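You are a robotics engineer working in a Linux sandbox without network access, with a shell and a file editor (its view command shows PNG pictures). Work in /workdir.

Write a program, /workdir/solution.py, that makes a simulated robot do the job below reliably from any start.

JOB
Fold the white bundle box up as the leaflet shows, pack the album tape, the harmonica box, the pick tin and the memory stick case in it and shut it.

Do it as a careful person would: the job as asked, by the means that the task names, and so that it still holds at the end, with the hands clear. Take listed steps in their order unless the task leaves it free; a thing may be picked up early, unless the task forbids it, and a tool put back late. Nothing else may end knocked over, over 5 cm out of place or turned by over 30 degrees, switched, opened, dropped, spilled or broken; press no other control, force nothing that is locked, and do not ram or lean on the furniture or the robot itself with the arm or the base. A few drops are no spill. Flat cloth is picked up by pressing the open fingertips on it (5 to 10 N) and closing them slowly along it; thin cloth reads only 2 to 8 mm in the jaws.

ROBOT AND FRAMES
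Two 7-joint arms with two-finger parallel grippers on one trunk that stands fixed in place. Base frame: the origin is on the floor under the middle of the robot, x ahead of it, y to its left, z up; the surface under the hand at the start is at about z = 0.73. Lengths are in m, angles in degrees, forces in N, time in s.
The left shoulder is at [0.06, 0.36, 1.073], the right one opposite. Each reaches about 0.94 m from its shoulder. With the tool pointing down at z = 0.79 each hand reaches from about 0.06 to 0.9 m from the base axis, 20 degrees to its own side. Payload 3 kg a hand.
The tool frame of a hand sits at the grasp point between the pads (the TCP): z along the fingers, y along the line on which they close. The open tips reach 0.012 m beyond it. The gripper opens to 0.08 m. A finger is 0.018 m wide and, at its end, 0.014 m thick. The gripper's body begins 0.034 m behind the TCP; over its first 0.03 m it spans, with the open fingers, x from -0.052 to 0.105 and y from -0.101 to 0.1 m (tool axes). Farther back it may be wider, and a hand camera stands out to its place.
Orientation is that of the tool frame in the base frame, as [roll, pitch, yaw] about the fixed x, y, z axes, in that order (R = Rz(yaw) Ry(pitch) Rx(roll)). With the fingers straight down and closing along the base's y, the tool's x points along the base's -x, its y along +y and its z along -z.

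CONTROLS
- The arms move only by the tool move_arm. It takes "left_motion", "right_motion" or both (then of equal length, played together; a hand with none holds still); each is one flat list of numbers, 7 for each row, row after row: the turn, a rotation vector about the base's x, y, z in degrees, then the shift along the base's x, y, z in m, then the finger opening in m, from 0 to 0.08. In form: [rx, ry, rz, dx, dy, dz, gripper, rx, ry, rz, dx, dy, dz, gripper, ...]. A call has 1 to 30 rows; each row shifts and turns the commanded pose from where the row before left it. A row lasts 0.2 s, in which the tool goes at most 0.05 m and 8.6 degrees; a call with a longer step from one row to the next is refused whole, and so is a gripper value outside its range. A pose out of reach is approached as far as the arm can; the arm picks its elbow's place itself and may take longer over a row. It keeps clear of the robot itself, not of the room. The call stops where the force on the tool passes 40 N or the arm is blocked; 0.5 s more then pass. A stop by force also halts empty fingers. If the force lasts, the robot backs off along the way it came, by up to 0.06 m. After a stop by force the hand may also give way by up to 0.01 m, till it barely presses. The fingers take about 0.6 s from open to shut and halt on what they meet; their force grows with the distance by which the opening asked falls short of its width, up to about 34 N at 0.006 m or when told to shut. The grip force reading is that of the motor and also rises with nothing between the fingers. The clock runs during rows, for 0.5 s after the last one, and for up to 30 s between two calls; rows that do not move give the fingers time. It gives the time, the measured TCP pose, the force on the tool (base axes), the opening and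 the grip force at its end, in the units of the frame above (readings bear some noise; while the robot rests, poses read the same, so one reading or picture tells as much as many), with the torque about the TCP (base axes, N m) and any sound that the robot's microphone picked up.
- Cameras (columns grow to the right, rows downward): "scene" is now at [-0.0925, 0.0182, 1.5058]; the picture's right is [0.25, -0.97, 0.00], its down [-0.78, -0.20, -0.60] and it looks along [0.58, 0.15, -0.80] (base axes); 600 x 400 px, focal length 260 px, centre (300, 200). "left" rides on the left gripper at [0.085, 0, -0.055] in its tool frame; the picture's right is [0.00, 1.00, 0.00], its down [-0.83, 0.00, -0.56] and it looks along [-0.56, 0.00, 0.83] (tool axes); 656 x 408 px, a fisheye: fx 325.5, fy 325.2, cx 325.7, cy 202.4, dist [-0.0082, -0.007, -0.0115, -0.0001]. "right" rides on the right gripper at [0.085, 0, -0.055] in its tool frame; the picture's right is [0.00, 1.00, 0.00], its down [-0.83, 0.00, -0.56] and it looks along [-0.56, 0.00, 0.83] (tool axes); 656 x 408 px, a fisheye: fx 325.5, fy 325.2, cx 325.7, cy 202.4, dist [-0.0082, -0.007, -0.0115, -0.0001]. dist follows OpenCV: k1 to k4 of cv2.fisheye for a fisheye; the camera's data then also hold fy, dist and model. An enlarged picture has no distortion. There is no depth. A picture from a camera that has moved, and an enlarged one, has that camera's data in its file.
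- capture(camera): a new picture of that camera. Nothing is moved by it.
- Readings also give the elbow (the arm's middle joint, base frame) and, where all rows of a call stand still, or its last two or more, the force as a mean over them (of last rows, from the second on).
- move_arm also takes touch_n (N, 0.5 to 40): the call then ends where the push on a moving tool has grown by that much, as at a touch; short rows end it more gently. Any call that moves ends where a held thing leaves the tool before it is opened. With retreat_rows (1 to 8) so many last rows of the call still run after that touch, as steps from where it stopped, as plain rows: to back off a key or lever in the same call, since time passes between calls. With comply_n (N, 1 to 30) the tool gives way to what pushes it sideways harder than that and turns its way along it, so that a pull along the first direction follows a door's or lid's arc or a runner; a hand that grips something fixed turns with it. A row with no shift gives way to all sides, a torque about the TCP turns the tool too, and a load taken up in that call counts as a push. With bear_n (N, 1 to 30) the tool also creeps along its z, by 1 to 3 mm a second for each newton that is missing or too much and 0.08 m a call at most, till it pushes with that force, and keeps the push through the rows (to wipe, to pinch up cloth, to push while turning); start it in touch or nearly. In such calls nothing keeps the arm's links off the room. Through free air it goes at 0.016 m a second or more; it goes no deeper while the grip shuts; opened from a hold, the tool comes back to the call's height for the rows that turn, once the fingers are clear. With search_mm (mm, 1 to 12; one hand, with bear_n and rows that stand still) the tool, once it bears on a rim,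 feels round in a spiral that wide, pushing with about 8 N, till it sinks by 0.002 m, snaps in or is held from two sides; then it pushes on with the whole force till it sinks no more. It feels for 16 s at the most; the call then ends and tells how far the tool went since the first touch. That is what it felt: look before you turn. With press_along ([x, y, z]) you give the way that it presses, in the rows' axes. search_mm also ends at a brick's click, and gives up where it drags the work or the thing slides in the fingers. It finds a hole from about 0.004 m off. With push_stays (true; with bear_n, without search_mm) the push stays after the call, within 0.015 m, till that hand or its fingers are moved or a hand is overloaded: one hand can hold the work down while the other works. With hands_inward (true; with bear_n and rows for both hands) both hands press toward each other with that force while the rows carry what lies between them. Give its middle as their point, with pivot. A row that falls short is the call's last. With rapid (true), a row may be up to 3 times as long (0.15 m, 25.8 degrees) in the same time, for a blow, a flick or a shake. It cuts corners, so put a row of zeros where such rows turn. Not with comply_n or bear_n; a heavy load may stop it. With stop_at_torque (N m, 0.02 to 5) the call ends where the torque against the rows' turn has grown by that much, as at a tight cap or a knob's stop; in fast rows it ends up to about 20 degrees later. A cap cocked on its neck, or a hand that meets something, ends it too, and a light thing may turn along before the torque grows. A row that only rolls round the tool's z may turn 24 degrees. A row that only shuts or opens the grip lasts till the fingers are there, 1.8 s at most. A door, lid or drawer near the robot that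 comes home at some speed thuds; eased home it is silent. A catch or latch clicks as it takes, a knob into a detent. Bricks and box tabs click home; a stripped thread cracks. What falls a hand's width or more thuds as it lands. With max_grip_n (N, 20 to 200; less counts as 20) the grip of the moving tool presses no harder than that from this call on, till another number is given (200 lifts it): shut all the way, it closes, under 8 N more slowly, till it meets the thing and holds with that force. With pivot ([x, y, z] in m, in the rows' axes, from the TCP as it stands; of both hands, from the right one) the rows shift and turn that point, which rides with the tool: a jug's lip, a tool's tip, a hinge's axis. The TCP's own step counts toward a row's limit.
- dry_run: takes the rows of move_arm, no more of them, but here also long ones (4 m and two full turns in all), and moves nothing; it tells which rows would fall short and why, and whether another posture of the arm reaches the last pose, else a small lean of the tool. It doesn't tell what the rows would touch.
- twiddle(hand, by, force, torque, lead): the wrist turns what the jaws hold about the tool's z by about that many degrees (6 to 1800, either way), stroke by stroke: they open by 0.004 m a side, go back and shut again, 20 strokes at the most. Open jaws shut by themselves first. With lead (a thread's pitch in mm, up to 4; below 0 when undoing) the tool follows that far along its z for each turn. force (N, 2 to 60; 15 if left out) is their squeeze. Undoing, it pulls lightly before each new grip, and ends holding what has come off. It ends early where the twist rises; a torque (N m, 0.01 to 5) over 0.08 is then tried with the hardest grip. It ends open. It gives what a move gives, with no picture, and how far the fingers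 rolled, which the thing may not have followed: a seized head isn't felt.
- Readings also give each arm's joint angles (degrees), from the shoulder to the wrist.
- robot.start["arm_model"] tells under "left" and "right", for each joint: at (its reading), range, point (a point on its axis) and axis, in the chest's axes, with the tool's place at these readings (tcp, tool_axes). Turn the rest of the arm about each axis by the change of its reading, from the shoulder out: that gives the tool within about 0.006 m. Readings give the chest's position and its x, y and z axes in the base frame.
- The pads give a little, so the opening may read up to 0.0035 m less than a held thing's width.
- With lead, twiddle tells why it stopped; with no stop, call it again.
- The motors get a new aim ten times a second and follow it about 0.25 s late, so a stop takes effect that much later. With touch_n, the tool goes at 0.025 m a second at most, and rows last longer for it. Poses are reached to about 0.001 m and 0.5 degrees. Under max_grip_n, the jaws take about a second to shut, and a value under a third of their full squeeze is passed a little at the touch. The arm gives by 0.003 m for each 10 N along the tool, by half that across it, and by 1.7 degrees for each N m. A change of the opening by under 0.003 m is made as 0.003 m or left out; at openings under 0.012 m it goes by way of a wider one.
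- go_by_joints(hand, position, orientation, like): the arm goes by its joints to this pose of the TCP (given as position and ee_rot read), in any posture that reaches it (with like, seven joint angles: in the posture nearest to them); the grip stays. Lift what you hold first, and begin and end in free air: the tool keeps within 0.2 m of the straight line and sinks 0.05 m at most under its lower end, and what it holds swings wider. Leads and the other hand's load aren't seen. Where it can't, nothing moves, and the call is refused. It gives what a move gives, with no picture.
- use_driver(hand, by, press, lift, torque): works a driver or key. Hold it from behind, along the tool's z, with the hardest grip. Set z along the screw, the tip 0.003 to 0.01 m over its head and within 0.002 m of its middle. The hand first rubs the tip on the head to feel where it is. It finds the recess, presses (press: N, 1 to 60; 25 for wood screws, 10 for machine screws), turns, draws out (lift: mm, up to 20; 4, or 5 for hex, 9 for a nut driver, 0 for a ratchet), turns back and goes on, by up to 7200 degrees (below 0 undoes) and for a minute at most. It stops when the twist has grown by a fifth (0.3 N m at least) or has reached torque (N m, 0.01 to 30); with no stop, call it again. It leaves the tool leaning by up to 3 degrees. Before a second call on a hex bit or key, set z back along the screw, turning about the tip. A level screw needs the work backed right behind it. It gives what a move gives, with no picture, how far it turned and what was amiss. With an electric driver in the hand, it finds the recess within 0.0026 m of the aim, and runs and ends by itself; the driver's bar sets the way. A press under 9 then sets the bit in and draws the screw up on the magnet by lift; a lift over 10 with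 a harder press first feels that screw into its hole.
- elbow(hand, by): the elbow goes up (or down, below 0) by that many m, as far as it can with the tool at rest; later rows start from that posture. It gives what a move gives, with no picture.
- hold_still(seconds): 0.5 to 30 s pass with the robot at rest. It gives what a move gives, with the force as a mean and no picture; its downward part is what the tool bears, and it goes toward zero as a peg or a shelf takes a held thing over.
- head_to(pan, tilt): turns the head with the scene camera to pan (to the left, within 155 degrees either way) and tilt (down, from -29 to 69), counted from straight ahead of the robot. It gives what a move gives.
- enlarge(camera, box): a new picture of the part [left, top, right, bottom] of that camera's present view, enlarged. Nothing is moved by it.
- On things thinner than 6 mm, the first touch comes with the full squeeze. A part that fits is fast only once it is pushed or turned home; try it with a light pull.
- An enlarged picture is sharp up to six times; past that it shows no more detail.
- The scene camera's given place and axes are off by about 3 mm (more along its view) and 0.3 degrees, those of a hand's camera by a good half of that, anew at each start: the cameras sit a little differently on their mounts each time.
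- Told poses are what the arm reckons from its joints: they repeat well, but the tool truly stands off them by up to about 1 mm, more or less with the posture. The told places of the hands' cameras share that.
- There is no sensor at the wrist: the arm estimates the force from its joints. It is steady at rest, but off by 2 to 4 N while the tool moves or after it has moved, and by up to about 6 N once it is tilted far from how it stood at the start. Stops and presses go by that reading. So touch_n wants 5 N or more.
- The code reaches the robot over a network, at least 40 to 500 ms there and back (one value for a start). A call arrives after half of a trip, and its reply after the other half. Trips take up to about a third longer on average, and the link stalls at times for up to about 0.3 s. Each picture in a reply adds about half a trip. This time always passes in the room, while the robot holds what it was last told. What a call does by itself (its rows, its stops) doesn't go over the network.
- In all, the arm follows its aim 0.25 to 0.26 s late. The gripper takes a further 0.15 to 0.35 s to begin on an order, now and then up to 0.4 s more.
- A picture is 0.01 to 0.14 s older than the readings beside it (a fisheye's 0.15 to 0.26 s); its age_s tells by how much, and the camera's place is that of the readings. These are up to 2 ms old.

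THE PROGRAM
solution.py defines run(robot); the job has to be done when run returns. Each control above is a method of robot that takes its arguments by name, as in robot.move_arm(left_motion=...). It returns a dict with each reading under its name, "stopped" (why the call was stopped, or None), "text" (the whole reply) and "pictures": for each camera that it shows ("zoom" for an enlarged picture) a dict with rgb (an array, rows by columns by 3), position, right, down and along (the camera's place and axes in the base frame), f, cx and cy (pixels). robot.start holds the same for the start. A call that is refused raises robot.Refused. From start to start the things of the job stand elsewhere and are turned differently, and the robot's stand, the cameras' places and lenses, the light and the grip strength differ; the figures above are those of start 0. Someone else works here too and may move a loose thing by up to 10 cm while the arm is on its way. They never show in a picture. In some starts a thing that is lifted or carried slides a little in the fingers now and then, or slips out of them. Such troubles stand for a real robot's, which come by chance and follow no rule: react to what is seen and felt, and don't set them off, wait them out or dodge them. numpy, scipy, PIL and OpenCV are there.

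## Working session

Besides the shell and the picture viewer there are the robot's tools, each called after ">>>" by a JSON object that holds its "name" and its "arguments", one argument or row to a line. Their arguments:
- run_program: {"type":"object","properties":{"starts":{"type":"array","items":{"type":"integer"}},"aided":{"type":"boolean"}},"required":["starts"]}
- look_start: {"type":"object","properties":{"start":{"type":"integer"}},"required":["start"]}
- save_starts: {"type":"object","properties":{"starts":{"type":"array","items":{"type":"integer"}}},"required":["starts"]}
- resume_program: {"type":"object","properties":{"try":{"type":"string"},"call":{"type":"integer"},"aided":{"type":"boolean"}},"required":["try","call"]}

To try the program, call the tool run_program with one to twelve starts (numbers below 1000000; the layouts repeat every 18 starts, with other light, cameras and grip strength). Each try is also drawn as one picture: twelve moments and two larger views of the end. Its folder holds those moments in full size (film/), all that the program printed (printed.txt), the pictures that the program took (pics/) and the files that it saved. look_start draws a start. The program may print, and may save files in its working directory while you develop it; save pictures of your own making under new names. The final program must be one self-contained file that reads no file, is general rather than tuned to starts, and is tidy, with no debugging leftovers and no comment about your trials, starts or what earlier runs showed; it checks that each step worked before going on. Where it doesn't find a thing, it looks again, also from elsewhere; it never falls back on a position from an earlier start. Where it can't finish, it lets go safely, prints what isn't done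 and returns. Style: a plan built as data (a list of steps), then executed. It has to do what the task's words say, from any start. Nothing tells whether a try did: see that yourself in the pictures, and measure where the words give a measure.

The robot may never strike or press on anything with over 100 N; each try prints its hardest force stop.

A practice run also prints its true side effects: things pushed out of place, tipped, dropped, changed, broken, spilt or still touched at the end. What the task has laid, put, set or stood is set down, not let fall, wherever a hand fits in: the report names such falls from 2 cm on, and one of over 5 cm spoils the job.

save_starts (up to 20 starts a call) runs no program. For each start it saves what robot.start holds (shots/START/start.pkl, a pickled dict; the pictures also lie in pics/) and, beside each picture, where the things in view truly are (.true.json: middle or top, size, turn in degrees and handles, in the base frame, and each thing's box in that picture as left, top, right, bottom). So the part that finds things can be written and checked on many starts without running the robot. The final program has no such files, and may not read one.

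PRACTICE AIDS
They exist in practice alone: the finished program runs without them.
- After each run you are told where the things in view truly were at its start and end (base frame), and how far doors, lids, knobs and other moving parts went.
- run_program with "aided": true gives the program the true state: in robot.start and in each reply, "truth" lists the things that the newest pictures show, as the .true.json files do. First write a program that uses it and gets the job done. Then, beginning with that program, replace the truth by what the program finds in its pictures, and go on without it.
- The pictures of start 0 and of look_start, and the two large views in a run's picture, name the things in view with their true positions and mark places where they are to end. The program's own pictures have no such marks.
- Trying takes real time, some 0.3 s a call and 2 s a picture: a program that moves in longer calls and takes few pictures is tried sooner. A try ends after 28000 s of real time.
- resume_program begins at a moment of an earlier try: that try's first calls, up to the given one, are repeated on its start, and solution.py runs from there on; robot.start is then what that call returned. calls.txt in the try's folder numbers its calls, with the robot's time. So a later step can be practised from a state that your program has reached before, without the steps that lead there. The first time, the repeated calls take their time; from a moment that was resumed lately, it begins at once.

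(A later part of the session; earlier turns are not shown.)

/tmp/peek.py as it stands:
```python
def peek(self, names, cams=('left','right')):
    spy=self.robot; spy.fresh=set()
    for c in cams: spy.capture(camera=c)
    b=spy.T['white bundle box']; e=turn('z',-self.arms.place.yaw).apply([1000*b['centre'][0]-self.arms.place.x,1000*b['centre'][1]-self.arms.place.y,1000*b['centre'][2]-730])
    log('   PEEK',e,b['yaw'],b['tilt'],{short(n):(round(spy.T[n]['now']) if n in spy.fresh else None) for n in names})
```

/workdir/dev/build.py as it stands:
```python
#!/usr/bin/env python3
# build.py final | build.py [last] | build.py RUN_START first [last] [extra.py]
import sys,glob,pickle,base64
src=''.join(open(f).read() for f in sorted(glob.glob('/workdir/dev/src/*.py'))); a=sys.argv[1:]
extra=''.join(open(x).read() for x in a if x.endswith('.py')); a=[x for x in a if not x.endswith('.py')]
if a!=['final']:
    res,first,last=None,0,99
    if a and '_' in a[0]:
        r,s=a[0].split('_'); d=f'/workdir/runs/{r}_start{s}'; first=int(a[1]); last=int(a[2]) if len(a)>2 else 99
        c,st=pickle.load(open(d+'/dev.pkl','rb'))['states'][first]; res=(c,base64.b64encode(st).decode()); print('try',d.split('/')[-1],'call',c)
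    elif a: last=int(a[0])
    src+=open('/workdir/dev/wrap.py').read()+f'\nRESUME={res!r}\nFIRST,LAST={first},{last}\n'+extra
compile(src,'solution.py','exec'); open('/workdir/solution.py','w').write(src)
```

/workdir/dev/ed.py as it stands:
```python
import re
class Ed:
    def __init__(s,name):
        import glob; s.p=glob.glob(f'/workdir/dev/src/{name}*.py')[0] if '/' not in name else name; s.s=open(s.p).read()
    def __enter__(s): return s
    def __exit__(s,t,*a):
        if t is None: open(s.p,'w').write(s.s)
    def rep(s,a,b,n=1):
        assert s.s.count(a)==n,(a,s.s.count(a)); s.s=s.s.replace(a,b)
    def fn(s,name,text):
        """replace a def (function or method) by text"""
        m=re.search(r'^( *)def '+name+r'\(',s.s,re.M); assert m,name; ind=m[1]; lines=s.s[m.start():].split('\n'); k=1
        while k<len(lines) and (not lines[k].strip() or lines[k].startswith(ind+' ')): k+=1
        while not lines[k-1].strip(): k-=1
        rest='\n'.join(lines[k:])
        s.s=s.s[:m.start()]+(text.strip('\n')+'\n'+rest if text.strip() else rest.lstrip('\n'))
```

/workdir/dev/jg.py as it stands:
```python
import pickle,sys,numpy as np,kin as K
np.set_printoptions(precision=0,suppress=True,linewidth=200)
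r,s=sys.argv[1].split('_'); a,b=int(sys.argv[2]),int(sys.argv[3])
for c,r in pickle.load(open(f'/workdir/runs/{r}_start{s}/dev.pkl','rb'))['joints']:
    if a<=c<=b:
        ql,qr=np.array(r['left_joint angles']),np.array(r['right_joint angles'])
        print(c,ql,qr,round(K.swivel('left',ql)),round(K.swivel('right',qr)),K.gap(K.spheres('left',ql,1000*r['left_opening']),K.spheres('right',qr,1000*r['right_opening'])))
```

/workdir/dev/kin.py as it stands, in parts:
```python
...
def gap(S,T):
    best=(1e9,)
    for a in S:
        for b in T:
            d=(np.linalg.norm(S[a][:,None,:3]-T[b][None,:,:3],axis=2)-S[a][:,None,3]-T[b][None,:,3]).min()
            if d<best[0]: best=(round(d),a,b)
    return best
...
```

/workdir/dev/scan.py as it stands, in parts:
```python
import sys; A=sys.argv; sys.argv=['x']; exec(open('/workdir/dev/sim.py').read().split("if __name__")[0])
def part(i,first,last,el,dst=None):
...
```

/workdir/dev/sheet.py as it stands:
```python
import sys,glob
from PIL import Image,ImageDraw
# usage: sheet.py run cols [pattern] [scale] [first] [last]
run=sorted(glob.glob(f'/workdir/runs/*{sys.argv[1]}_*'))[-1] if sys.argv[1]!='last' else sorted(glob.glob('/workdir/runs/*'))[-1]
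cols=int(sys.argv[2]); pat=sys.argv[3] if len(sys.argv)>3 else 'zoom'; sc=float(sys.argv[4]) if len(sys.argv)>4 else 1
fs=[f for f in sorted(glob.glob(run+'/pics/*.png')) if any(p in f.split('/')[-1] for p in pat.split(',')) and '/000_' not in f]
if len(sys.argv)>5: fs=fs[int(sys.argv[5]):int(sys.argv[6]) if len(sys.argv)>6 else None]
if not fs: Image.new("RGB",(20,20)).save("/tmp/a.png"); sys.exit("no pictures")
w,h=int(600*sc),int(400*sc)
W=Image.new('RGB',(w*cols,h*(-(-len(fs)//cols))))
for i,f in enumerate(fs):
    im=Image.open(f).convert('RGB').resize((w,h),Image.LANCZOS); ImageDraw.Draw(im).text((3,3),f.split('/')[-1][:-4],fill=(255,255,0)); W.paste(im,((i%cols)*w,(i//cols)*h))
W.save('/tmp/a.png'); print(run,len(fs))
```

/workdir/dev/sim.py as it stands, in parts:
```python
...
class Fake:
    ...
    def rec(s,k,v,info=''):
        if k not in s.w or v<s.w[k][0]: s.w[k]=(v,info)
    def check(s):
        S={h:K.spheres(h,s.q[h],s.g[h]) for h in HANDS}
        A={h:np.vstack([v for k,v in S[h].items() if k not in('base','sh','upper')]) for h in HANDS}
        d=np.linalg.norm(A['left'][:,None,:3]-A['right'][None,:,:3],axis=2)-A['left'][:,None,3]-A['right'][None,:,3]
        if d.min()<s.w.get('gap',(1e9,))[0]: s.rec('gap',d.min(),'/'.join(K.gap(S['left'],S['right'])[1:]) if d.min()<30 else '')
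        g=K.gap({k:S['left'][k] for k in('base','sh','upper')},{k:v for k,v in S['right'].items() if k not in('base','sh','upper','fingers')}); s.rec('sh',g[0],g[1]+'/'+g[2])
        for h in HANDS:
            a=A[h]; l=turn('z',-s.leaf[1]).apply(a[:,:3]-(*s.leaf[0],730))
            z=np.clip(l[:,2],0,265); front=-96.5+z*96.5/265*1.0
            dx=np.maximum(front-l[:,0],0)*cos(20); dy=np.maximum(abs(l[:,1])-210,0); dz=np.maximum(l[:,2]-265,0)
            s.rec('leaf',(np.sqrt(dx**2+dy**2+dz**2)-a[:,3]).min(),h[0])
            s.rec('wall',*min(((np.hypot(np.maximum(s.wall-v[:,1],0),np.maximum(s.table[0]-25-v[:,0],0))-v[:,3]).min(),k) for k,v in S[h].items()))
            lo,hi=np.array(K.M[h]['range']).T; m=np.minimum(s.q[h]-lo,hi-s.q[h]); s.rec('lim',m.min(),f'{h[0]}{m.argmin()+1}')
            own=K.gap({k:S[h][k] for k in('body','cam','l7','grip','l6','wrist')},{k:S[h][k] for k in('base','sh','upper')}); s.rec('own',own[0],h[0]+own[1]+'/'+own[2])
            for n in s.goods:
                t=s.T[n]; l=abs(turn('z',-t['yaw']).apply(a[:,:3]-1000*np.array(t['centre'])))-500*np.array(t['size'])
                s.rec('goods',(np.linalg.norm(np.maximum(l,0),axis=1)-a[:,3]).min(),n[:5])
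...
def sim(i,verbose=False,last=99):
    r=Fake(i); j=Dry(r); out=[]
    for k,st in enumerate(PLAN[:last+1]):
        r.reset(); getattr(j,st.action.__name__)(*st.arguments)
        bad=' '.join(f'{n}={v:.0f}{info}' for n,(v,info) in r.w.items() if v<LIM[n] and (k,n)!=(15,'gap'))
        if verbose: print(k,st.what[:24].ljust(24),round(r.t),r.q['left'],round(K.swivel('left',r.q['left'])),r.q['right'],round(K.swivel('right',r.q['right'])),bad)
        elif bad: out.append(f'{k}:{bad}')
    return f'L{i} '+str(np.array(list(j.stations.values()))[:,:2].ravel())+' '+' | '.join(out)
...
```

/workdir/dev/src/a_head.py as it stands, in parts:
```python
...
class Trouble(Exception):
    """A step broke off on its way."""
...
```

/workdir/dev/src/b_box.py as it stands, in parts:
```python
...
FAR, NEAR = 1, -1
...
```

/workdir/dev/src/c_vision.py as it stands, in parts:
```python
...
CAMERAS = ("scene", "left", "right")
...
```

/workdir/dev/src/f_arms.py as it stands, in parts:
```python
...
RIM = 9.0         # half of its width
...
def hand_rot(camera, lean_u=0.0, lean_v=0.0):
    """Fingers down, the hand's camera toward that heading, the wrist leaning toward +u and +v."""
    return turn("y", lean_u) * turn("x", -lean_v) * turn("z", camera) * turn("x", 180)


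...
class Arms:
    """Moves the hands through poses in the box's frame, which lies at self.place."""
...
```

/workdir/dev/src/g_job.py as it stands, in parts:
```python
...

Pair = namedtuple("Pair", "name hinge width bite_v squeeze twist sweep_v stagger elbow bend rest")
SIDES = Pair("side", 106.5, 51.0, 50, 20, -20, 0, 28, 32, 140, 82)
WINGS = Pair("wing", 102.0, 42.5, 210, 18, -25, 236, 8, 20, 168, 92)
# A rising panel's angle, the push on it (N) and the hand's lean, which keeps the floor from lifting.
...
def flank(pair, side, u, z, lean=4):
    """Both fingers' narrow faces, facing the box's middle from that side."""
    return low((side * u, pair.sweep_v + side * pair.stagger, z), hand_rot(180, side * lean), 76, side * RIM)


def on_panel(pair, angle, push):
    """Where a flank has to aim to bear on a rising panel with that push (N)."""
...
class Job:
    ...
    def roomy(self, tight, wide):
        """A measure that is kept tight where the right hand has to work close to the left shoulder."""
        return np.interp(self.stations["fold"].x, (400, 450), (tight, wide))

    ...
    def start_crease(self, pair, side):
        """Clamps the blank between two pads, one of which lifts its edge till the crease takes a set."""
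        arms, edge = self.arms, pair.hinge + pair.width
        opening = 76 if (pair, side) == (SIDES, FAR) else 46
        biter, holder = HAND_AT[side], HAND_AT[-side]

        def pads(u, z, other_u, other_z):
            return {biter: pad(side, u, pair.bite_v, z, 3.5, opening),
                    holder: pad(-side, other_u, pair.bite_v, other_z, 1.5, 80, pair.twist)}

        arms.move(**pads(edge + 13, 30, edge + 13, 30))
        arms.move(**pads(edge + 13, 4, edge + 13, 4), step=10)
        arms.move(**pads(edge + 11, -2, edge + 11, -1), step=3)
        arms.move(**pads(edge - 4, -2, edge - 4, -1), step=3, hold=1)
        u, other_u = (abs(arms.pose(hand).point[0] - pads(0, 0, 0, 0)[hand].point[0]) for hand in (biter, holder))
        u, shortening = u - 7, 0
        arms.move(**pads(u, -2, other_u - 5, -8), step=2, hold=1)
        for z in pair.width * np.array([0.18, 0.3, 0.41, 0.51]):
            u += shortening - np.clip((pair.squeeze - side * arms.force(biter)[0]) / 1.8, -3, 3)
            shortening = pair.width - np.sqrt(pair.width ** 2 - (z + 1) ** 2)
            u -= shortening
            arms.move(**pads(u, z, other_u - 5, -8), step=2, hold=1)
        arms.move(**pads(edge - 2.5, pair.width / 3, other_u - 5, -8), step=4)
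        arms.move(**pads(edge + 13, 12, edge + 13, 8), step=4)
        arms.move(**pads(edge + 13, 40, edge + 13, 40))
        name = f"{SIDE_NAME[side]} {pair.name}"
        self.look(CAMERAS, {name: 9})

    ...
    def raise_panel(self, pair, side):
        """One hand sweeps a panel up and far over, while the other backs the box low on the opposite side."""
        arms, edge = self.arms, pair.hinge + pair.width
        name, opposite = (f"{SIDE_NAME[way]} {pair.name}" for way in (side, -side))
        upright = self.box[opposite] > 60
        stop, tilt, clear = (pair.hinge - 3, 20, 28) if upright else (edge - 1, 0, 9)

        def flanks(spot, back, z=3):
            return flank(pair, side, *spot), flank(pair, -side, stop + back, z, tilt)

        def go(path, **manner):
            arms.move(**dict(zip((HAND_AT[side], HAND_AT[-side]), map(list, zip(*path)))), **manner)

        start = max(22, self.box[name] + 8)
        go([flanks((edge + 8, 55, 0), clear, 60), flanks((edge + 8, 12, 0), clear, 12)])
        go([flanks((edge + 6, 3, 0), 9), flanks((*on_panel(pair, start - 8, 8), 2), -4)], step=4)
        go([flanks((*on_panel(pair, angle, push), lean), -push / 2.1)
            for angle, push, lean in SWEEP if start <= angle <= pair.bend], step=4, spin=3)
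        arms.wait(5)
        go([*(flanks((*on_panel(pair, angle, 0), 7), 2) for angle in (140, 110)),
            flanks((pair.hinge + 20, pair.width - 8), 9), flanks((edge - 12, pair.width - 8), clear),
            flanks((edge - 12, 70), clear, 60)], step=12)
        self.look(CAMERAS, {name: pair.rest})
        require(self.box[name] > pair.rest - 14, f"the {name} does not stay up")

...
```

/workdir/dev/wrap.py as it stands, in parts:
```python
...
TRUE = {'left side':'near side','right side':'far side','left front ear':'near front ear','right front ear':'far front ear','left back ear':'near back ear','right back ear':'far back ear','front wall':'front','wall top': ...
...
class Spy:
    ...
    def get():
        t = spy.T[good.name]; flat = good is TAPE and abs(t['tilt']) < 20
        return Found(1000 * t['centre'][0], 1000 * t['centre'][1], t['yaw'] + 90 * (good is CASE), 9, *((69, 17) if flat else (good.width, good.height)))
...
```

>>> {"name": "run_program", "arguments": {
  "starts": [4,8],
  "aided": true
}}

```text
start 4: the program ran to its end; ended at 64 s after 48 calls; force stops 0; side effects: none; picture: runs/085_start4/film.png
truly, at the start (base frame, m): white bundle box middle [0.462, 0.224, 0.731], turned 17.0 degrees; album tape middle [0.536, -0.065, 0.773], turned -78.0 degrees; white bundle box inside top [0.461, 0.226, 0.733], turned 17.0 degrees; harmonica box middle [0.448, -0.083, 0.751], turned -78.0 degrees; pick tin middle [0.354, -0.051, 0.748], turned -78.0 degrees; memory stick case middle [0.373, -0.144, 0.747], turned -78.0 degrees; white bundle box right back ear middle [0.554, 0.37, 0.731], turned to 0.0 degrees (shut 90.0, open 0.0); white bundle box right side middle [0.588, 0.264, 0.731], turned to 0.0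 degrees (shut 90.0, open 0.0); box leaflet middle [0.741, 0.329, 0.863], turned -90.0 degrees; white bundle box back wall middle [0.428, 0.331, 0.731], turned to -0.0 degrees (shut 90.0, open 0.0); white bundle box right lid wing middle [0.511, 0.473, 0.731], turned to 0.0 degrees (shut 90.0, open 0.0); white bundle box lid middle [0.396, 0.433, 0.731], turned to 0.0 degrees (shut 90.0, open 0.0); white bundle box right front ear middle [0.621, 0.156, 0.731], turned to -0.0 degrees (shut 90.0, open 0.0); white bundle box front wall middle [0.495, 0.117, 0.731], turned to -0.0 degrees (shut 90.0, open 0.0); white bundle box left back ear middle [0.302, 0.291, 0.731], turned to 0.0 degrees (shut 90.0, open 0.0); white bundle box wall top middle [0.504, 0.089, 0.731], turned to -0.0 degrees (shut 90.0, open 0.0)
truly, at the end (base frame, m): white bundle box middle [0.402, 0.279, 0.731], turned 1.0 degrees; album tape middle [0.536, -0.065, 0.773], turned -78.0 degrees; white bundle box inside top [0.402, 0.281, 0.733], turned 1.0 degrees; harmonica box middle [0.448, -0.083, 0.751], turned -78.0 degrees; pick tin middle [0.354, -0.051, 0.748], turned -78.0 degrees; white bundle box right back ear middle [0.53, 0.394, 0.739], turned to 0.0 degrees (shut 90.0, open 0.0); white bundle box left side middle [0.27, 0.276, 0.732], turned to 0.1 degrees (shut 90.0, open 0.0); white bundle box right side middle [0.533, 0.283, 0.739], turned to 17.2 degrees (shut 90.0, open 0.0); white bundle box left back ear middle [0.267, 0.388, 0.732], turned to 0.1 degrees (shut 90.0, open 0.0); white bundle box back wall middle [0.399, 0.392, 0.732], turned to 0.0 degrees (shut 90.0, open 0.0); white bundle box left front ear middle [0.273, 0.164, 0.732], turned to 0.1 degrees (shut 90.0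, open 0.0); white bundle box right lid wing middle [0.519, 0.505, 0.732], turned to 0.3 degrees (shut 90.0, open 0.0); white bundle box right front ear middle [0.535, 0.17, 0.739], turned to 0.1 degrees (shut 90.0, open 0.0); white bundle box left lid wing middle [0.275, 0.499, 0.732], turned to 0.2 degrees (shut 90.0, open 0.0); box leaflet middle [0.741, 0.329, 0.863], turned -90.0 degrees; white bundle box lid middle [0.397, 0.499, 0.732], turned to -0.0 degrees (shut 90.0, open 0.0)
truly, parts that move: white bundle box right back ear turns from 90 (shut) to 0 (open) degrees: 0 at the start, 0 to 0 on the way, 0 at the end; white bundle box right side turns from 90 (shut) to 0 (open) degrees: 0 at the start, 0 to 40 on the way, 17.2 at the end; white bundle box back wall turns from 90 (shut) to 0 (open) degrees: -0 at the start, -0.1 to 0.1 on the way, 0 at the end; white bundle box right lid wing turns from 90 (shut) to 0 (open) degrees: 0 at the start, 0 to 0.3 on the way, 0.3 at the end; white bundle box lid turns from 90 (shut) to 0 (open) degrees: 0 at the start, 0 to 0.1 on the way, -0 at the end; white bundle box right front ear turns from 90 (shut) to 0 (open) degrees: -0 at the start, -0 to 0.1 on the way, 0.1 at the end; white bundle box front wall turns from 90 (shut) to 0 (open) degrees: -0 at the start, -0 to -0 on the way, 0 at the end; white bundle box left back ear turns from 90 (shut) to 0 (open) degrees: 0 at the start, 0 to 0.1 on the way, 0.1 at the end
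0 0 
1 24 err 1.6 -0.9 yaw 1.1/1
2 36 
3 58 err -0.7 0.2 yaw 1.2/1 fs=17~1/17
FAILED in 4 start the near side's crease Trouble('the left hand fell short of its pose')
err -0.7 0.2 yaw 1.2/1

start 8: the program ran to its end; ended at 317 s after 185 calls; force stops 1, the hardest at 40 N; side effects: bundle right dust is still touched; picture: runs/085_start8/film.png
truly, at the start (base frame, m): white bundle box middle [0.561, 0.267, 0.731], turned -2.0 degrees; album tape middle [0.572, -0.175, 0.773], turned -173.0 degrees; white bundle box inside top [0.562, 0.269, 0.733], turned -2.0 degrees; harmonica box middle [0.561, -0.085, 0.751], turned -173.0 degrees; pick tin middle [0.599, 0.005, 0.748], turned -173.0 degrees; memory stick case middle [0.505, -0.007, 0.747], turned -173.0 degrees; bundle goods board middle [0.56, -0.08, 0.742], turned -173.0 degrees; white bundle box front wall middle [0.558, 0.155, 0.731], turned to -0.0 degrees (shut 90.0, open 0.0); white bundle box wall top middle [0.557, 0.126, 0.731], turned to -0.0 degrees (shut 90.0, open 0.0); white bundle box left side middle [0.429, 0.271, 0.731], turned to 0.0 degrees (shut 90.0, open 0.0); white bundle box back wall middle [0.565, 0.379, 0.731], turned to -0.0 degrees (shut 90.0, open 0.0); white bundle box right side middle [0.694, 0.263, 0.731], turned to 0.0 degrees (shut 90.0, open 0.0); white bundle box inner wall middle [0.556, 0.097, 0.731], turned to -0.0 degrees (shut 90.0, open 0.0); white bundle box left front ear middle [0.426, 0.158, 0.731], turned to -0.0 degrees (shut 90.0, open 0.0); white bundle box right front ear middle [0.69, 0.15, 0.731], turned to -0.0 degrees (shut 90.0, open 0.0); white bundle box left back ear middle [0.433, 0.383, 0.731], turned to 0.0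 degrees (shut 90.0, open 0.0)
truly, at the end (base frame, m): white bundle box middle [0.564, 0.224, 0.732], turned 27.0 degrees; album tape middle [0.572, -0.175, 0.773], turned -173.0 degrees; white bundle box right lid wing middle [0.537, 0.46, 0.737], turned to 163.2 degrees (shut 90.0, open 0.0); white bundle box left lid wing middle [0.355, 0.367, 0.735], turned to 10.3 degrees (shut 90.0, open 0.0); white bundle box lid middle [0.465, 0.419, 0.731], turned to 0.0 degrees (shut 90.0, open 0.0); white bundle box lid flap middle [0.418, 0.51, 0.732], turned to 0.2 degrees (shut 90.0, open 0.0); white bundle box back wall middle [0.513, 0.324, 0.732], turned to -0.0 degrees (shut 90.0, open 0.0); white bundle box left back ear middle [0.453, 0.264, 0.76], turned to 84.2 degrees (shut 90.0, open 0.0); white bundle box right back ear middle [0.599, 0.337, 0.761], turned to 87.3 degrees (shut 90.0, open 0.0); white bundle box left side middle [0.467, 0.174, 0.757], turned to 83.5 degrees (shut 90.0, open 0.0); white bundle box right side middle [0.663, 0.274, 0.757], turned to 80.4 degrees (shut 90.0, open 0.0); white bundle box left front ear middle [0.531, 0.113, 0.76], turned to 89.3 degrees (shut 90.0, open 0.0); white bundle box inner wall middle [0.61, 0.135, 0.792], turned to 43.3 degrees (shut 90.0, open 0.0); white bundle box front wall middle [0.611, 0.131, 0.751], turned to 48.4 degrees (shut 90.0, open 0.0); box leaflet middle [0.879, 0.3, 0.863], turned -89.0 degrees
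truly, parts that move: white bundle box front wall turns from 90 (shut) to 0 (open) degrees: -0 at the start, -0.1 to 91.1 on the way, 48.4 at the end; white bundle box wall top turns from 90 (shut) to 0 (open) degrees: -0 at the start, -0 to 91.4 on the way, 49.9 at the end; white bundle box left side turns from 90 (shut) to 0 (open) degrees: 0 at the start, 0 to 143.8 on the way, 83.5 at the end; white bundle box back wall turns from 90 (shut) to 0 (open) degrees: -0 at the start, -0.1 to 0.9 on the way, -0 at the end; white bundle box right side turns from 90 (shut) to 0 (open) degrees: 0 at the start, 0 to 138.9 on the way, 80.4 at the end; white bundle box inner wall turns from 90 (shut) to 0 (open) degrees: -0 at the start, -0 to 79.4 on the way, 43.3 at the end; white bundle box left front ear turns from 90 (shut) to 0 (open) degrees: -0 at the start, -16.9 to 172 on the way, 89.3 at the end; white bundle box right front ear turns from 90 (shut) to 0 (open) degrees: -0 at the start, -6.5 to 172 on the way, 88.9 at the end
0 0 
1 13 err 0.1 -1.9 yaw -0.9/-1
2 23 
3 43 err 0.4 0.3 yaw -1.0/-1 fs=17~1/17
4 62 err 1.2 -0.9 yaw -0.8/-1 ns=12~2/12
5 66 
6 84 err 1.4 -0.8 yaw -0.8/-1 fs=81~0/81
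7 105 err 1.1 -1.1 yaw -0.4/0 ns=81~1/84 (nfe 0/-4) (nbe 0/-4)
8 121 err 1.0 -0.8 yaw -0.5/0 (nfe 0/-4)
9 131 err 1.0 -0.9 yaw -0.4/0 ns=75~1/75 (nfe 0/-4) nbe=83~1/85
10 140 err 0.6 -0.4 yaw -0.2/0 fs=72~1/70 (nfe 0/-4) fbe=87~2/88
11 154 err 0.4 0.1 yaw -0.2/0 ns=87~1/90 fs=89~1/90 (nfe 0/-4)
12 163 err -0.6 0.3 yaw -0.2/0 ns=91~3/90 nfe=91~7/92
13 174 err 0.6 0.0 yaw -0.3/0 fs=90~1/90 ffe=83~13/95 FIXED ffe
14 196 err 0.3 -0.5 yaw -0.4/0 (nbe 83/89) front=29~1/28 top=3~8/6 inner=14~8/12
15 223 err -5.0 -1.1 yaw -1.6/-1 (ns 91/84) (fs 90/81) (nbe 89/85) front=100~2/50 top=85~15/50 inner=95~15/44 FIXED place,front,top,inner
16 238 
17 246 
18 263 err 0.4 0.1 yaw 40.0/40 (nbe 89/84) fw=16~1/16
19 282 err 0.6 -1.3 yaw 39.9/40 (ffe 95/89) (nbe 89/84) nw=10~1/10
20 287 
21 306 err -0.0 -1.1 yaw 28.0/28 (nbe 89/84) fw=95~1/95
FAILED in 22 raise the near wing Trouble('stopped in row 16 (left hand): the force on the tool passed its limit at 40 N')
err -31.4 -2.6 yaw 28.0/27 (nbe 89/84) (fw 95/163)
```

```bash
cd /workdir; grep -A3 "== 4" runs/085_start4/log.txt | cut -c1-420; awk '/== 14/,/== 16/' runs/085_start8/log.txt | cut -c1-230; awk '/== 21/,/Trace/' runs/085_start8/log.txt | cut -c1-200; cd dev; python3 jg.py 085_4 28 48 | tail -9
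```

```text
== 4 start the near side's crease (call 43)
   44 move t61.2 l p[134.6  64.9  48.2] f[ 0.1 -0.4 -0.2] g79.5 r p[-140.7   38.5   49.7] f[ 0.3 -0.6  0. ] g57.1 right hand out of reach, approached as far as the arm can: row 2 (row 2: the arm would meet the robot's body; short by 0.005 m and
   45 move t62.6 l p[134.5  65.5  39.5] f[-1.  -0.5  0.7] g79.5 r p[-140.7   38.5   49.8] f[ 0.3 -0.6  0. ] g46.1 right hand out of reach, approached as far as the arm can: row 1 (row 1: the arm would meet the robot's body; short by 0.009 m and
Traceback (most recent call last):
== 14 raise the front wall (call 107)
   108 move t178.6 l p[-3.7 82.7 16.2] f[-2.4 -0.8 18.2] g29.2 r p[   0.2 -163.5   22.2] f[ 0.1 -0.6  1.4] g80.0 
   109 move t183.9 l p[-3.4 86.3 16.5] f[ 0.7  8.7 15.8] g29.4 r p[   2.1 -136.6   49.1] f[ -2.3 -17.8   7.1] g80.0 
   110 move t186.5 l p[-3.1 85.4 16.4] f[ 0.9  4.8 17.6] g29.4 r p[  -0.  -162.7   21.7] f[ 0.3 -1.7  1.8] g80.0 
   111 move t190.4 l p[-3.  85.1 16.4] f[ 1.2  4.9 16.5] g29.4 r p[   0.8 -138.9   67. ] f[ 0.  -7.6  0.2] g80.0 
   112 move t194.4 l p[-3.  85.1 16.4] f[ 1.7  4.7 16.5] g29.4 r p[  0.4 -88.9  84.9] f[ 0.1 -5.1  1.6] g45.3 
   113 move t196.2 l p[-3.  84.7 16.4] f[ 1.5  4.2 17.4] g29.7 r p[   0.  -194.6  109.3] f[ 0.4 -2.1  0.5] g0.0 
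   LOOK 115 err 0.3 -0.5 yaw -0.4/0 (nbe 83/89) front=29~1/28 top=3~8/6 inner=14~8/12
== 15 fold the front wall over and lock its tabs (call 115)
   116 move t198.0 l p[-3.9 83.1 16.4] f[ 1.1  4.2 16.6] g29.7 r p[   0.  -195.7   63.2] f[-0.8 -1.5 -0.9] g0.0 
   117 move t201.3 l p[-3.9 83.  16.4] f[ 1.9  3.5 16.6] g29.7 r p[  -0.2 -120.8   78.8] f[ 0.9 -2.4  1.5] g19.8 
   118 move t205.1 l p[-3.9 83.1 16.4] f[ 2.   3.5 17.1] g29.7 r p[ -0.3 -75.5  61.6] f[ 0.7 -3.8  2.3] g42.1 
   119 move t208.8 l p[-3.9 82.8 16.4] f[ 1.9  3.3 16.4] g29.9 r p[ -0.1 -76.9  27.3] f[-0.3 -0.7  9.7] g21.6 
   120 move t210.8 l p[-3.9 82.8 16.4] f[ 2.3  2.8 16.3] g29.9 r p[ -0.1 -77.6  27.4] f[ 2.5  5.7 13.8] g20.7 
   121 move t211.9 l p[-3.9 82.7 16.4] f[ 2.6  2.8 16.2] g29.9 r p[ -0.2 -78.1  27.4] f[ 1.2  3.2 15.8] g19.8 
   122 move t213.8 l p[-4.2 81.3 16.5] f[ 1.4 -2.5 17.1] g29.9 r p[ -1.7 -78.8  20.2] f[0.8 4.9 7.3] g22.1 
   123 move t214.9 l p[-4.2 81.3 16.5] f[ 2.3 -2.5 16.4] g29.9 r p[ -1.7 -79.   20.2] f[-0.   3.4  7.9] g21.6 
   124 move t216.7 l p[-4.2 81.2 16.4] f[ 1.5 -2.6 17.4] g29.9 r p[ -1.5 -78.   19.8] f[-0.3  6.8 10.6] g23.7 
   125 move t219.4 l p[-4.  80.1 16.5] f[ 0.6 -3.8 17.8] g29.9 r p[ -1.  -82.8 101.1] f[ 0.4 -1.7 -0.5] g30.4 
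   126 move t223.3 l p[ -0.3  82.2 135.8] f[ 2.3 -0.5 -0.9] g30.4 r p[-107.1  -24.3  128.4] f[ 0.4 -2.  -1.1] g30.4 
   LOOK 129 err -5.0 -1.1 yaw -1.6/-1 (ns 91/84) (fs 90/81) (nbe 89/85) front=100~2/50 top=85~15/50 inner=95~15/44
== 16 bring the lid within reach (call 129)
== 21 raise the far wing (call 170)
   171 move t288.3 l p[162.6 243.6  24.3] f[ 0.1 -0.6  0.3] g75.9 r p[-161.9  228.2   23.7] f[-0.8 -2.3 -1.6] g75.9 
   172 move t290.3 l p[151.  243.5  15.2] f[ 3.9 -1.1  0.6] g76.1 r p[-149.6  228.4   13.8] f[-4.1 -1.9 -2.3] g75.9 
   173 move t294.1 l p[109.3 242.8  48.4] f[ 3.1 -1.3  0.8] g76.1 r p[-150.4  228.2   14.1] f[-3.7 -0.5  1. ] g75.9 
   174 move t297.6 l p[ 90.7 243.3  20. ] f[-0.6  0.2  7.8] g76.4 r p[-148.   228.    14.8] f[-1.  -1.9 -1. ] g75.9 
   175 hold t303.2 l p[ 90.6 243.4  19.7] f[-0.6 -0.2  7.2] g76.1 r p[-148.1  228.1   14.8] f[-1.  -1.8 -1. ] g75.9 
   176 move t306.3 l p[143.  243.4  82.3] f[ 0.8 -0.4  0.7] g75.9 r p[-161.5  228.    71.7] f[ 0.2 -1.6  0. ] g75.9 
   LOOK 179 err -0.0 -1.1 yaw 28.0/28 (nbe 89/84) fw=95~1/95
== 22 raise the near wing (call 179)
   180 move t310.3 l p[141.  244.   26.5] f[-0.   0.6  0.3] g75.9 r p[-161.6  228.5   24.3] f[-0.3 -3.3 -0.8] g75.9 
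   181 move t312.8 l p[111.6 243.9  19. ] f[6.1 0.2 1.2] g75.9 r p[-152.3  229.5   13.1] f[-6.6 -3.4 -1. ] g75.9 
   182 move t316.8 l p[114.8 244.   23.1] f[-0.4  0.5  2.7] g75.9 r p[-113.   229.8   47.5] f[-0.1 -1.7 -1.2] g75.9 stopped in row 16 (left hand): the force on the tool passed its limit at 40 N (the r
Traceback (most recent call last):
34 [-36.  32.  32. 138. -45.  23. -53.] [ 62.  55.  12.  86. -17.  41.  11.] 17 -10 (38, 'wrist', 'wrist')
35 [-37.  30.  33. 139. -44.  23. -53.] [ 62.  55.  12.  86. -17.  41.  11.] 17 -10 (37, 'wrist', 'wrist')
36 [-38.  29.  34. 140. -44.  23. -54.] [ 62.  55.  12.  86. -17.  41.  11.] 16 -10 (35, 'wrist', 'wrist')
37 [-39.  28.  35. 141. -43.  23. -54.] [ 62.  55.  12.  86. -17.  41.  11.] 16 -10 (31, 'wrist', 'l7')
38 [-37.  31.  34. 138. -43.  25. -55.] [ 62.  55.  12.  86. -17.  40.  11.] 17 -10 (39, 'wrist', 'wrist')
39 [-36.  34.  33. 134. -43.  27. -55.] [ 62.  53.  12.  88. -17.  40.  12.] 18 -10 (41, 'base', 'body')
40 [-39.  30.  37. 136. -39.  29. -58.] [ 62.  49.  13.  90. -17.  42.  11.] 18 -10 (45, 'base', 'body')
44 [-43.  32.  38. 136. -45.  28. -69.] [ 62.  51.  14.  88. -20.  44.   4.] 19 -11 (35, 'base', 'body')
45 [-42.  33.  37. 136. -46.  27. -68.] [ 62.  51.  14.  88. -20.  44.   4.] 19 -11 (35, 'base', 'body')
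```

```bash
cd /workdir/dev; export OMP_NUM_THREADS=1; python3 - <<'E'
from ed import Ed
with Ed('g_') as e:
    e.rep("sweep_v stagger elbow bend rest","sweep_v stagger spread stop elbow bend rest")
    e.rep("-20, 0, 28, 32,","-20, 0, 28, 76, (103.5, 3), 32,")
    e.rep("-25, 236, 8, 20,","-25, 240, 5, 34, (102.5, -1), 20,")
    e.rep("hand_rot(180, side * lean), 76, side * RIM)","hand_rot(180, side * lean), pair.spread, side * RIM)")
    e.rep('''        stop, tilt, clear = (pair.hinge - 3, 20, 28) if upright else (edge - 1, 0, 9)

        def flanks(spot, back, z=3):''','''        stop, height, tilt, clear = (*pair.stop, 19, 28) if upright else (edge - 1, 3, 0, 9)

        def flanks(spot, back, z=height):''')
    e.rep("go([flanks((edge + 6, 3, 0), 9), ","go([flanks((edge + 6, 3, 0), 9, 3), ")
    e.rep("go([*(flanks((*on_panel(pair, angle, 0), 7), 2) for angle in (140, 110)),\n            flanks((pair.hinge + 20, pair.width - 8), 9), flanks((edge - 12, pair.width - 8), clear),",
          "go([*(flanks((*on_panel(pair, angle, 0), 7), 2, 3) for angle in (140, 110)),\n            flanks((pair.hinge + 20, pair.width - 8), 9, 4), flanks((edge - 12, pair.width - 8), clear, 8),")
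    e.rep("opening = 76 if (pair, side) == (SIDES, FAR) else 46","opening = 46 if pair is WINGS else 76 if side == FAR else self.roomy(76, 46)")
with Ed('/workdir/dev/sim.py') as e:
    e.rep("s.rec('sh',g[0],g[1]+'/'+g[2])","s.rec('sh',g[0],g[1]+'/'+g[2]); g=K.gap({'base':S['left']['base']},{k:S['right'][k] for k in('body','cam','l7')}); s.rec('base',g[0],g[2])")
    e.rep("LIM={","LIM={'base':42,")
E
python3 sim.py 4,7,8,1,10,15; grep -l "click" ../runs/*/printed.txt | tail -5
cat > /tmp/x.py <<'E'
def shot(self):
    for c in CAMERAS: self.robot.capture(camera=c)
    peek(self,list(TRUE.values()),CAMERAS)
move0=Arms.move; N=[0]
def move(s,left=None,right=None,**k):
    if k.get('spin')==5:
        for p in right[3:]:
            move0(s,None,p if N[0] else right[:4],**k); N[0]+=1; peek(s.robot.job,('front','top','inner','near side','far side','near front ear','far front ear'),('right','scene'))
        s.robot.enlarge(camera='right',box=[128,100,528,367]); raise Trouble('x')
    else: move0(s,left,right,**k)
Arms.move=move
E
./build.py 085_8 15 15 /tmp/peek.py /tmp/x.py
```

```text
L4 [402. 280. 472. 183. 497. 165.] 2:base=36body | 3:base=39body | 4:base=36body | 5:base=32body | 6:base=34cam | 7:base=35cam | 20:sh=20base/cam base=20cam | 21:gap=20wrist/l7 sh=12base/cam base=12cam | 22:sh=13base/cam base=13cam | 24:wall=7l7 | 25:wall=9l7
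L7 [410. 252. 480. 156. 505. 137.] 20:base=34body | 21:base=33cam | 22:base=34cam
L8 [518. 304. 588. 225. 510. 189.] 3:gap=19fore/l7 | 4:gap=14fore/l7
L1 [434. 200. 504. 111. 510.  85.] 
L10 [550. 248. 620. 169. 529. 133.] 3:gap=20fore/l7 | 4:gap=17fore/l7
L15 [462. 264. 532. 180. 510. 149.] 
../runs/059_start13/printed.txt
try 085_start8 call 115
```

>>> {"name": "resume_program", "arguments": {
  "try": "085_start8",
  "call": 115,
  "aided": true
}}

```text
start 8: the program ran to its end; ended at 216 s after 30 calls; force stops 0; side effects: bundle is still touched; bundle front is still touched; bundle inner is still touched; bundle back is still touched; bundle right back ear is still touched; bundle left back ear is still touched; picture: runs/086_start8/film.png
truly, at the start (base frame, m): white bundle box middle [0.561, 0.267, 0.731], turned -2.0 degrees; album tape middle [0.572, -0.175, 0.773], turned -173.0 degrees; white bundle box inside top [0.562, 0.269, 0.733], turned -2.0 degrees; harmonica box middle [0.561, -0.085, 0.751], turned -173.0 degrees; pick tin middle [0.599, 0.005, 0.748], turned -173.0 degrees; memory stick case middle [0.505, -0.007, 0.747], turned -173.0 degrees; bundle goods board middle [0.56, -0.08, 0.742], turned -173.0 degrees; white bundle box front wall middle [0.558, 0.155, 0.731], turned to -0.0 degrees (shut 90.0, open 0.0); white bundle box wall top middle [0.557, 0.126, 0.731], turned to -0.0 degrees (shut 90.0, open 0.0); white bundle box left side middle [0.429, 0.271, 0.731], turned to 0.0 degrees (shut 90.0, open 0.0); white bundle box back wall middle [0.565, 0.379, 0.731], turned to -0.0 degrees (shut 90.0, open 0.0); white bundle box right side middle [0.694, 0.263, 0.731], turned to 0.0 degrees (shut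 90.0, open 0.0); white bundle box inner wall middle [0.556, 0.097, 0.731], turned to -0.0 degrees (shut 90.0, open 0.0); white bundle box left front ear middle [0.426, 0.158, 0.731], turned to -0.0 degrees (shut 90.0, open 0.0); white bundle box right front ear middle [0.69, 0.15, 0.731], turned to -0.0 degrees (shut 90.0, open 0.0); white bundle box left back ear middle [0.433, 0.383, 0.731], turned to 0.0 degrees (shut 90.0, open 0.0)
truly, at the end (base frame, m): white bundle box middle [0.524, 0.305, 0.731], turned 0.0 degrees; white bundle box inside top [0.524, 0.307, 0.733], turned 0.0 degrees; harmonica box middle [0.561, -0.085, 0.751], turned -173.0 degrees; pick tin middle [0.599, 0.005, 0.748], turned -173.0 degrees; memory stick case middle [0.505, -0.007, 0.747], turned -173.0 degrees; white bundle box inner wall middle [0.523, 0.232, 0.759], turned to 80.0 degrees (shut 90.0, open 0.0); white bundle box front wall middle [0.523, 0.218, 0.757], turned to 89.4 degrees (shut 90.0, open 0.0); white bundle box wall top middle [0.523, 0.222, 0.783], turned to 84.3 degrees (shut 90.0, open 0.0); white bundle box back wall middle [0.525, 0.418, 0.731], turned to 0.1 degrees (shut 90.0, open 0.0); white bundle box left back ear middle [0.447, 0.391, 0.757], turned to 85.6 degrees (shut 90.0, open 0.0); white bundle box right back ear middle [0.603, 0.389, 0.757], turned to 87.8 degrees (shut 90.0, open 0.0); white bundle box left side middle [0.418, 0.306, 0.757], turned to 90.7 degrees (shut 90.0, open 0.0); white bundle box right side middle [0.63, 0.304, 0.757], turned to 89.6 degrees (shut 90.0, open 0.0); white bundle box lid middle [0.526, 0.525, 0.732], turned to -0.1 degrees (shut 90.0, open 0.0); white bundle box left lid wing middle [0.404, 0.529, 0.732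], turned to 0.9 degrees (shut 90.0, open 0.0); white bundle box right lid wing middle [0.648, 0.527, 0.732], turned to 0.2 degrees (shut 90.0, open 0.0)
truly, parts that move: white bundle box front wall turns from 90 (shut) to 0 (open) degrees: -0 at the start, -0.1 to 91.2 on the way, 89.4 at the end; white bundle box wall top turns from 90 (shut) to 0 (open) degrees: -0 at the start, -0 to 97.6 on the way, 84.3 at the end; white bundle box left side turns from 90 (shut) to 0 (open) degrees: 0 at the start, 0 to 143.8 on the way, 90.7 at the end; white bundle box back wall turns from 90 (shut) to 0 (open) degrees: -0 at the start, -0 to 0.9 on the way, 0.1 at the end; white bundle box right side turns from 90 (shut) to 0 (open) degrees: 0 at the start, 0 to 138.9 on the way, 89.6 at the end; white bundle box inner wall turns from 90 (shut) to 0 (open) degrees: -0 at the start, -0 to 80 on the way, 80 at the end; white bundle box left front ear turns from 90 (shut) to 0 (open) degrees: -0 at the start, -16.9 to 172 on the way, 89.6 at the end; white bundle box right front ear turns from 90 (shut) to 0 (open) degrees: -0 at the start, -6.5 to 172 on the way, 89.6 at the end
FAILED in 15 fold the front wall over and lock its tabs Trouble('x')
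err 0.3 0.5 yaw -0.4/0 (ffe 95/90) (front 29/89) (top 3/84) (inner 14/80)
```

```bash
cd /workdir; cut -c1-200 runs/086_start8/log.txt | head -22 | sed 's/ l p.* r p/ r p/'; cd dev; python3 sheet.py 086 4 right,zoom 0.8
```

```text
== 15 fold the front wall over and lock its tabs (call 115)
   116 move t197.7 r p[  -0.1 -195.8   63. ] f[-0.7 -0.9 -0.8] g0.0 
   117 move t201.0 r p[  -0.3 -120.5   79. ] f[ 0.1 -2.   1.8] g19.8 
   118 move t204.8 r p[ -0.  -77.6  63.3] f[ 1.  -3.9  2.3] g37.7 
   PEEK [-0.3  0.5  1. ] 0.0 0 {'front': 91, 'top': 65, 'inner': 23, 'ns': 90, 'fs': 89, 'nfe': 108, 'ffe': 109}
   121 move t206.3 r p[ -0.4 -70.6  58.5] f[-0.9 -2.1  3.1] g45.8 
   PEEK [-0.3  0.5  1. ] 0.0 0 {'front': 91, 'top': 74, 'inner': 23, 'ns': 90, 'fs': 89, 'nfe': 104, 'ffe': 104}
   124 move t207.6 r p[ -0.8 -64.5  53.3] f[ 1.4 -3.3  4.2] g55.4 
   PEEK [-0.3  0.5  1. ] 0.0 0 {'front': 91, 'top': 77, 'inner': 28, 'ns': 90, 'fs': 90, 'nfe': 103, 'ffe': 103}
   127 move t209.5 r p[ -1.5 -65.2  38.8] f[ 1.3 -0.1  1.7] g52.7 
   PEEK [-0.3  0.5  1. ] 0.0 0 {'front': 90, 'top': 94, 'inner': 30, 'ns': 91, 'fs': 90, 'nfe': 92, 'ffe': 92}
   130 move t211.0 r p[ -1.4 -68.2  30.8] f[ 1.  -1.2  4.2] g43.7 
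   PEEK [-0.3  0.5  1. ] 0.0 0 {'front': 89, 'top': 98, 'inner': 40, 'ns': 91, 'fs': 90, 'nfe': 90, 'ffe': 90}
   133 move t212.4 r p[ -1.1 -72.1  24.4] f[0.5 2.7 2.8] g33.1 
   PEEK [-0.3  0.5  1. ] 0.0 0 {'front': 89, 'top': 98, 'inner': 54, 'ns': 91, 'fs': 90, 'nfe': 90, 'ffe': 90}
   136 move t214.0 r p[ -1.9 -75.6  22. ] f[3.5 4.4 0.7] g26.2 
   PEEK [-0.3  0.5  1. ] 0.0 0 {'front': 89, 'top': 96, 'inner': 63, 'ns': 91, 'fs': 90, 'nfe': 90, 'ffe': 90}
   139 move t215.2 r p[ -1.7 -77.5  22.7] f[-0.6 -1.4  3.1] g22.3 
   PEEK [-0.3 -0.5  1. ] -1.0 0 {'front': 89, 'top': 88, 'inner': 75, 'ns': 91, 'fs': 90, 'nfe': 90, 'ffe': 90}
Traceback (most recent call last):
  File "solution.py", line 1158, in run
    ok = perform(job, step) if 'perform' in globals() else step.action(job, *step.arguments)
/workdir/runs/086_start8 10
```

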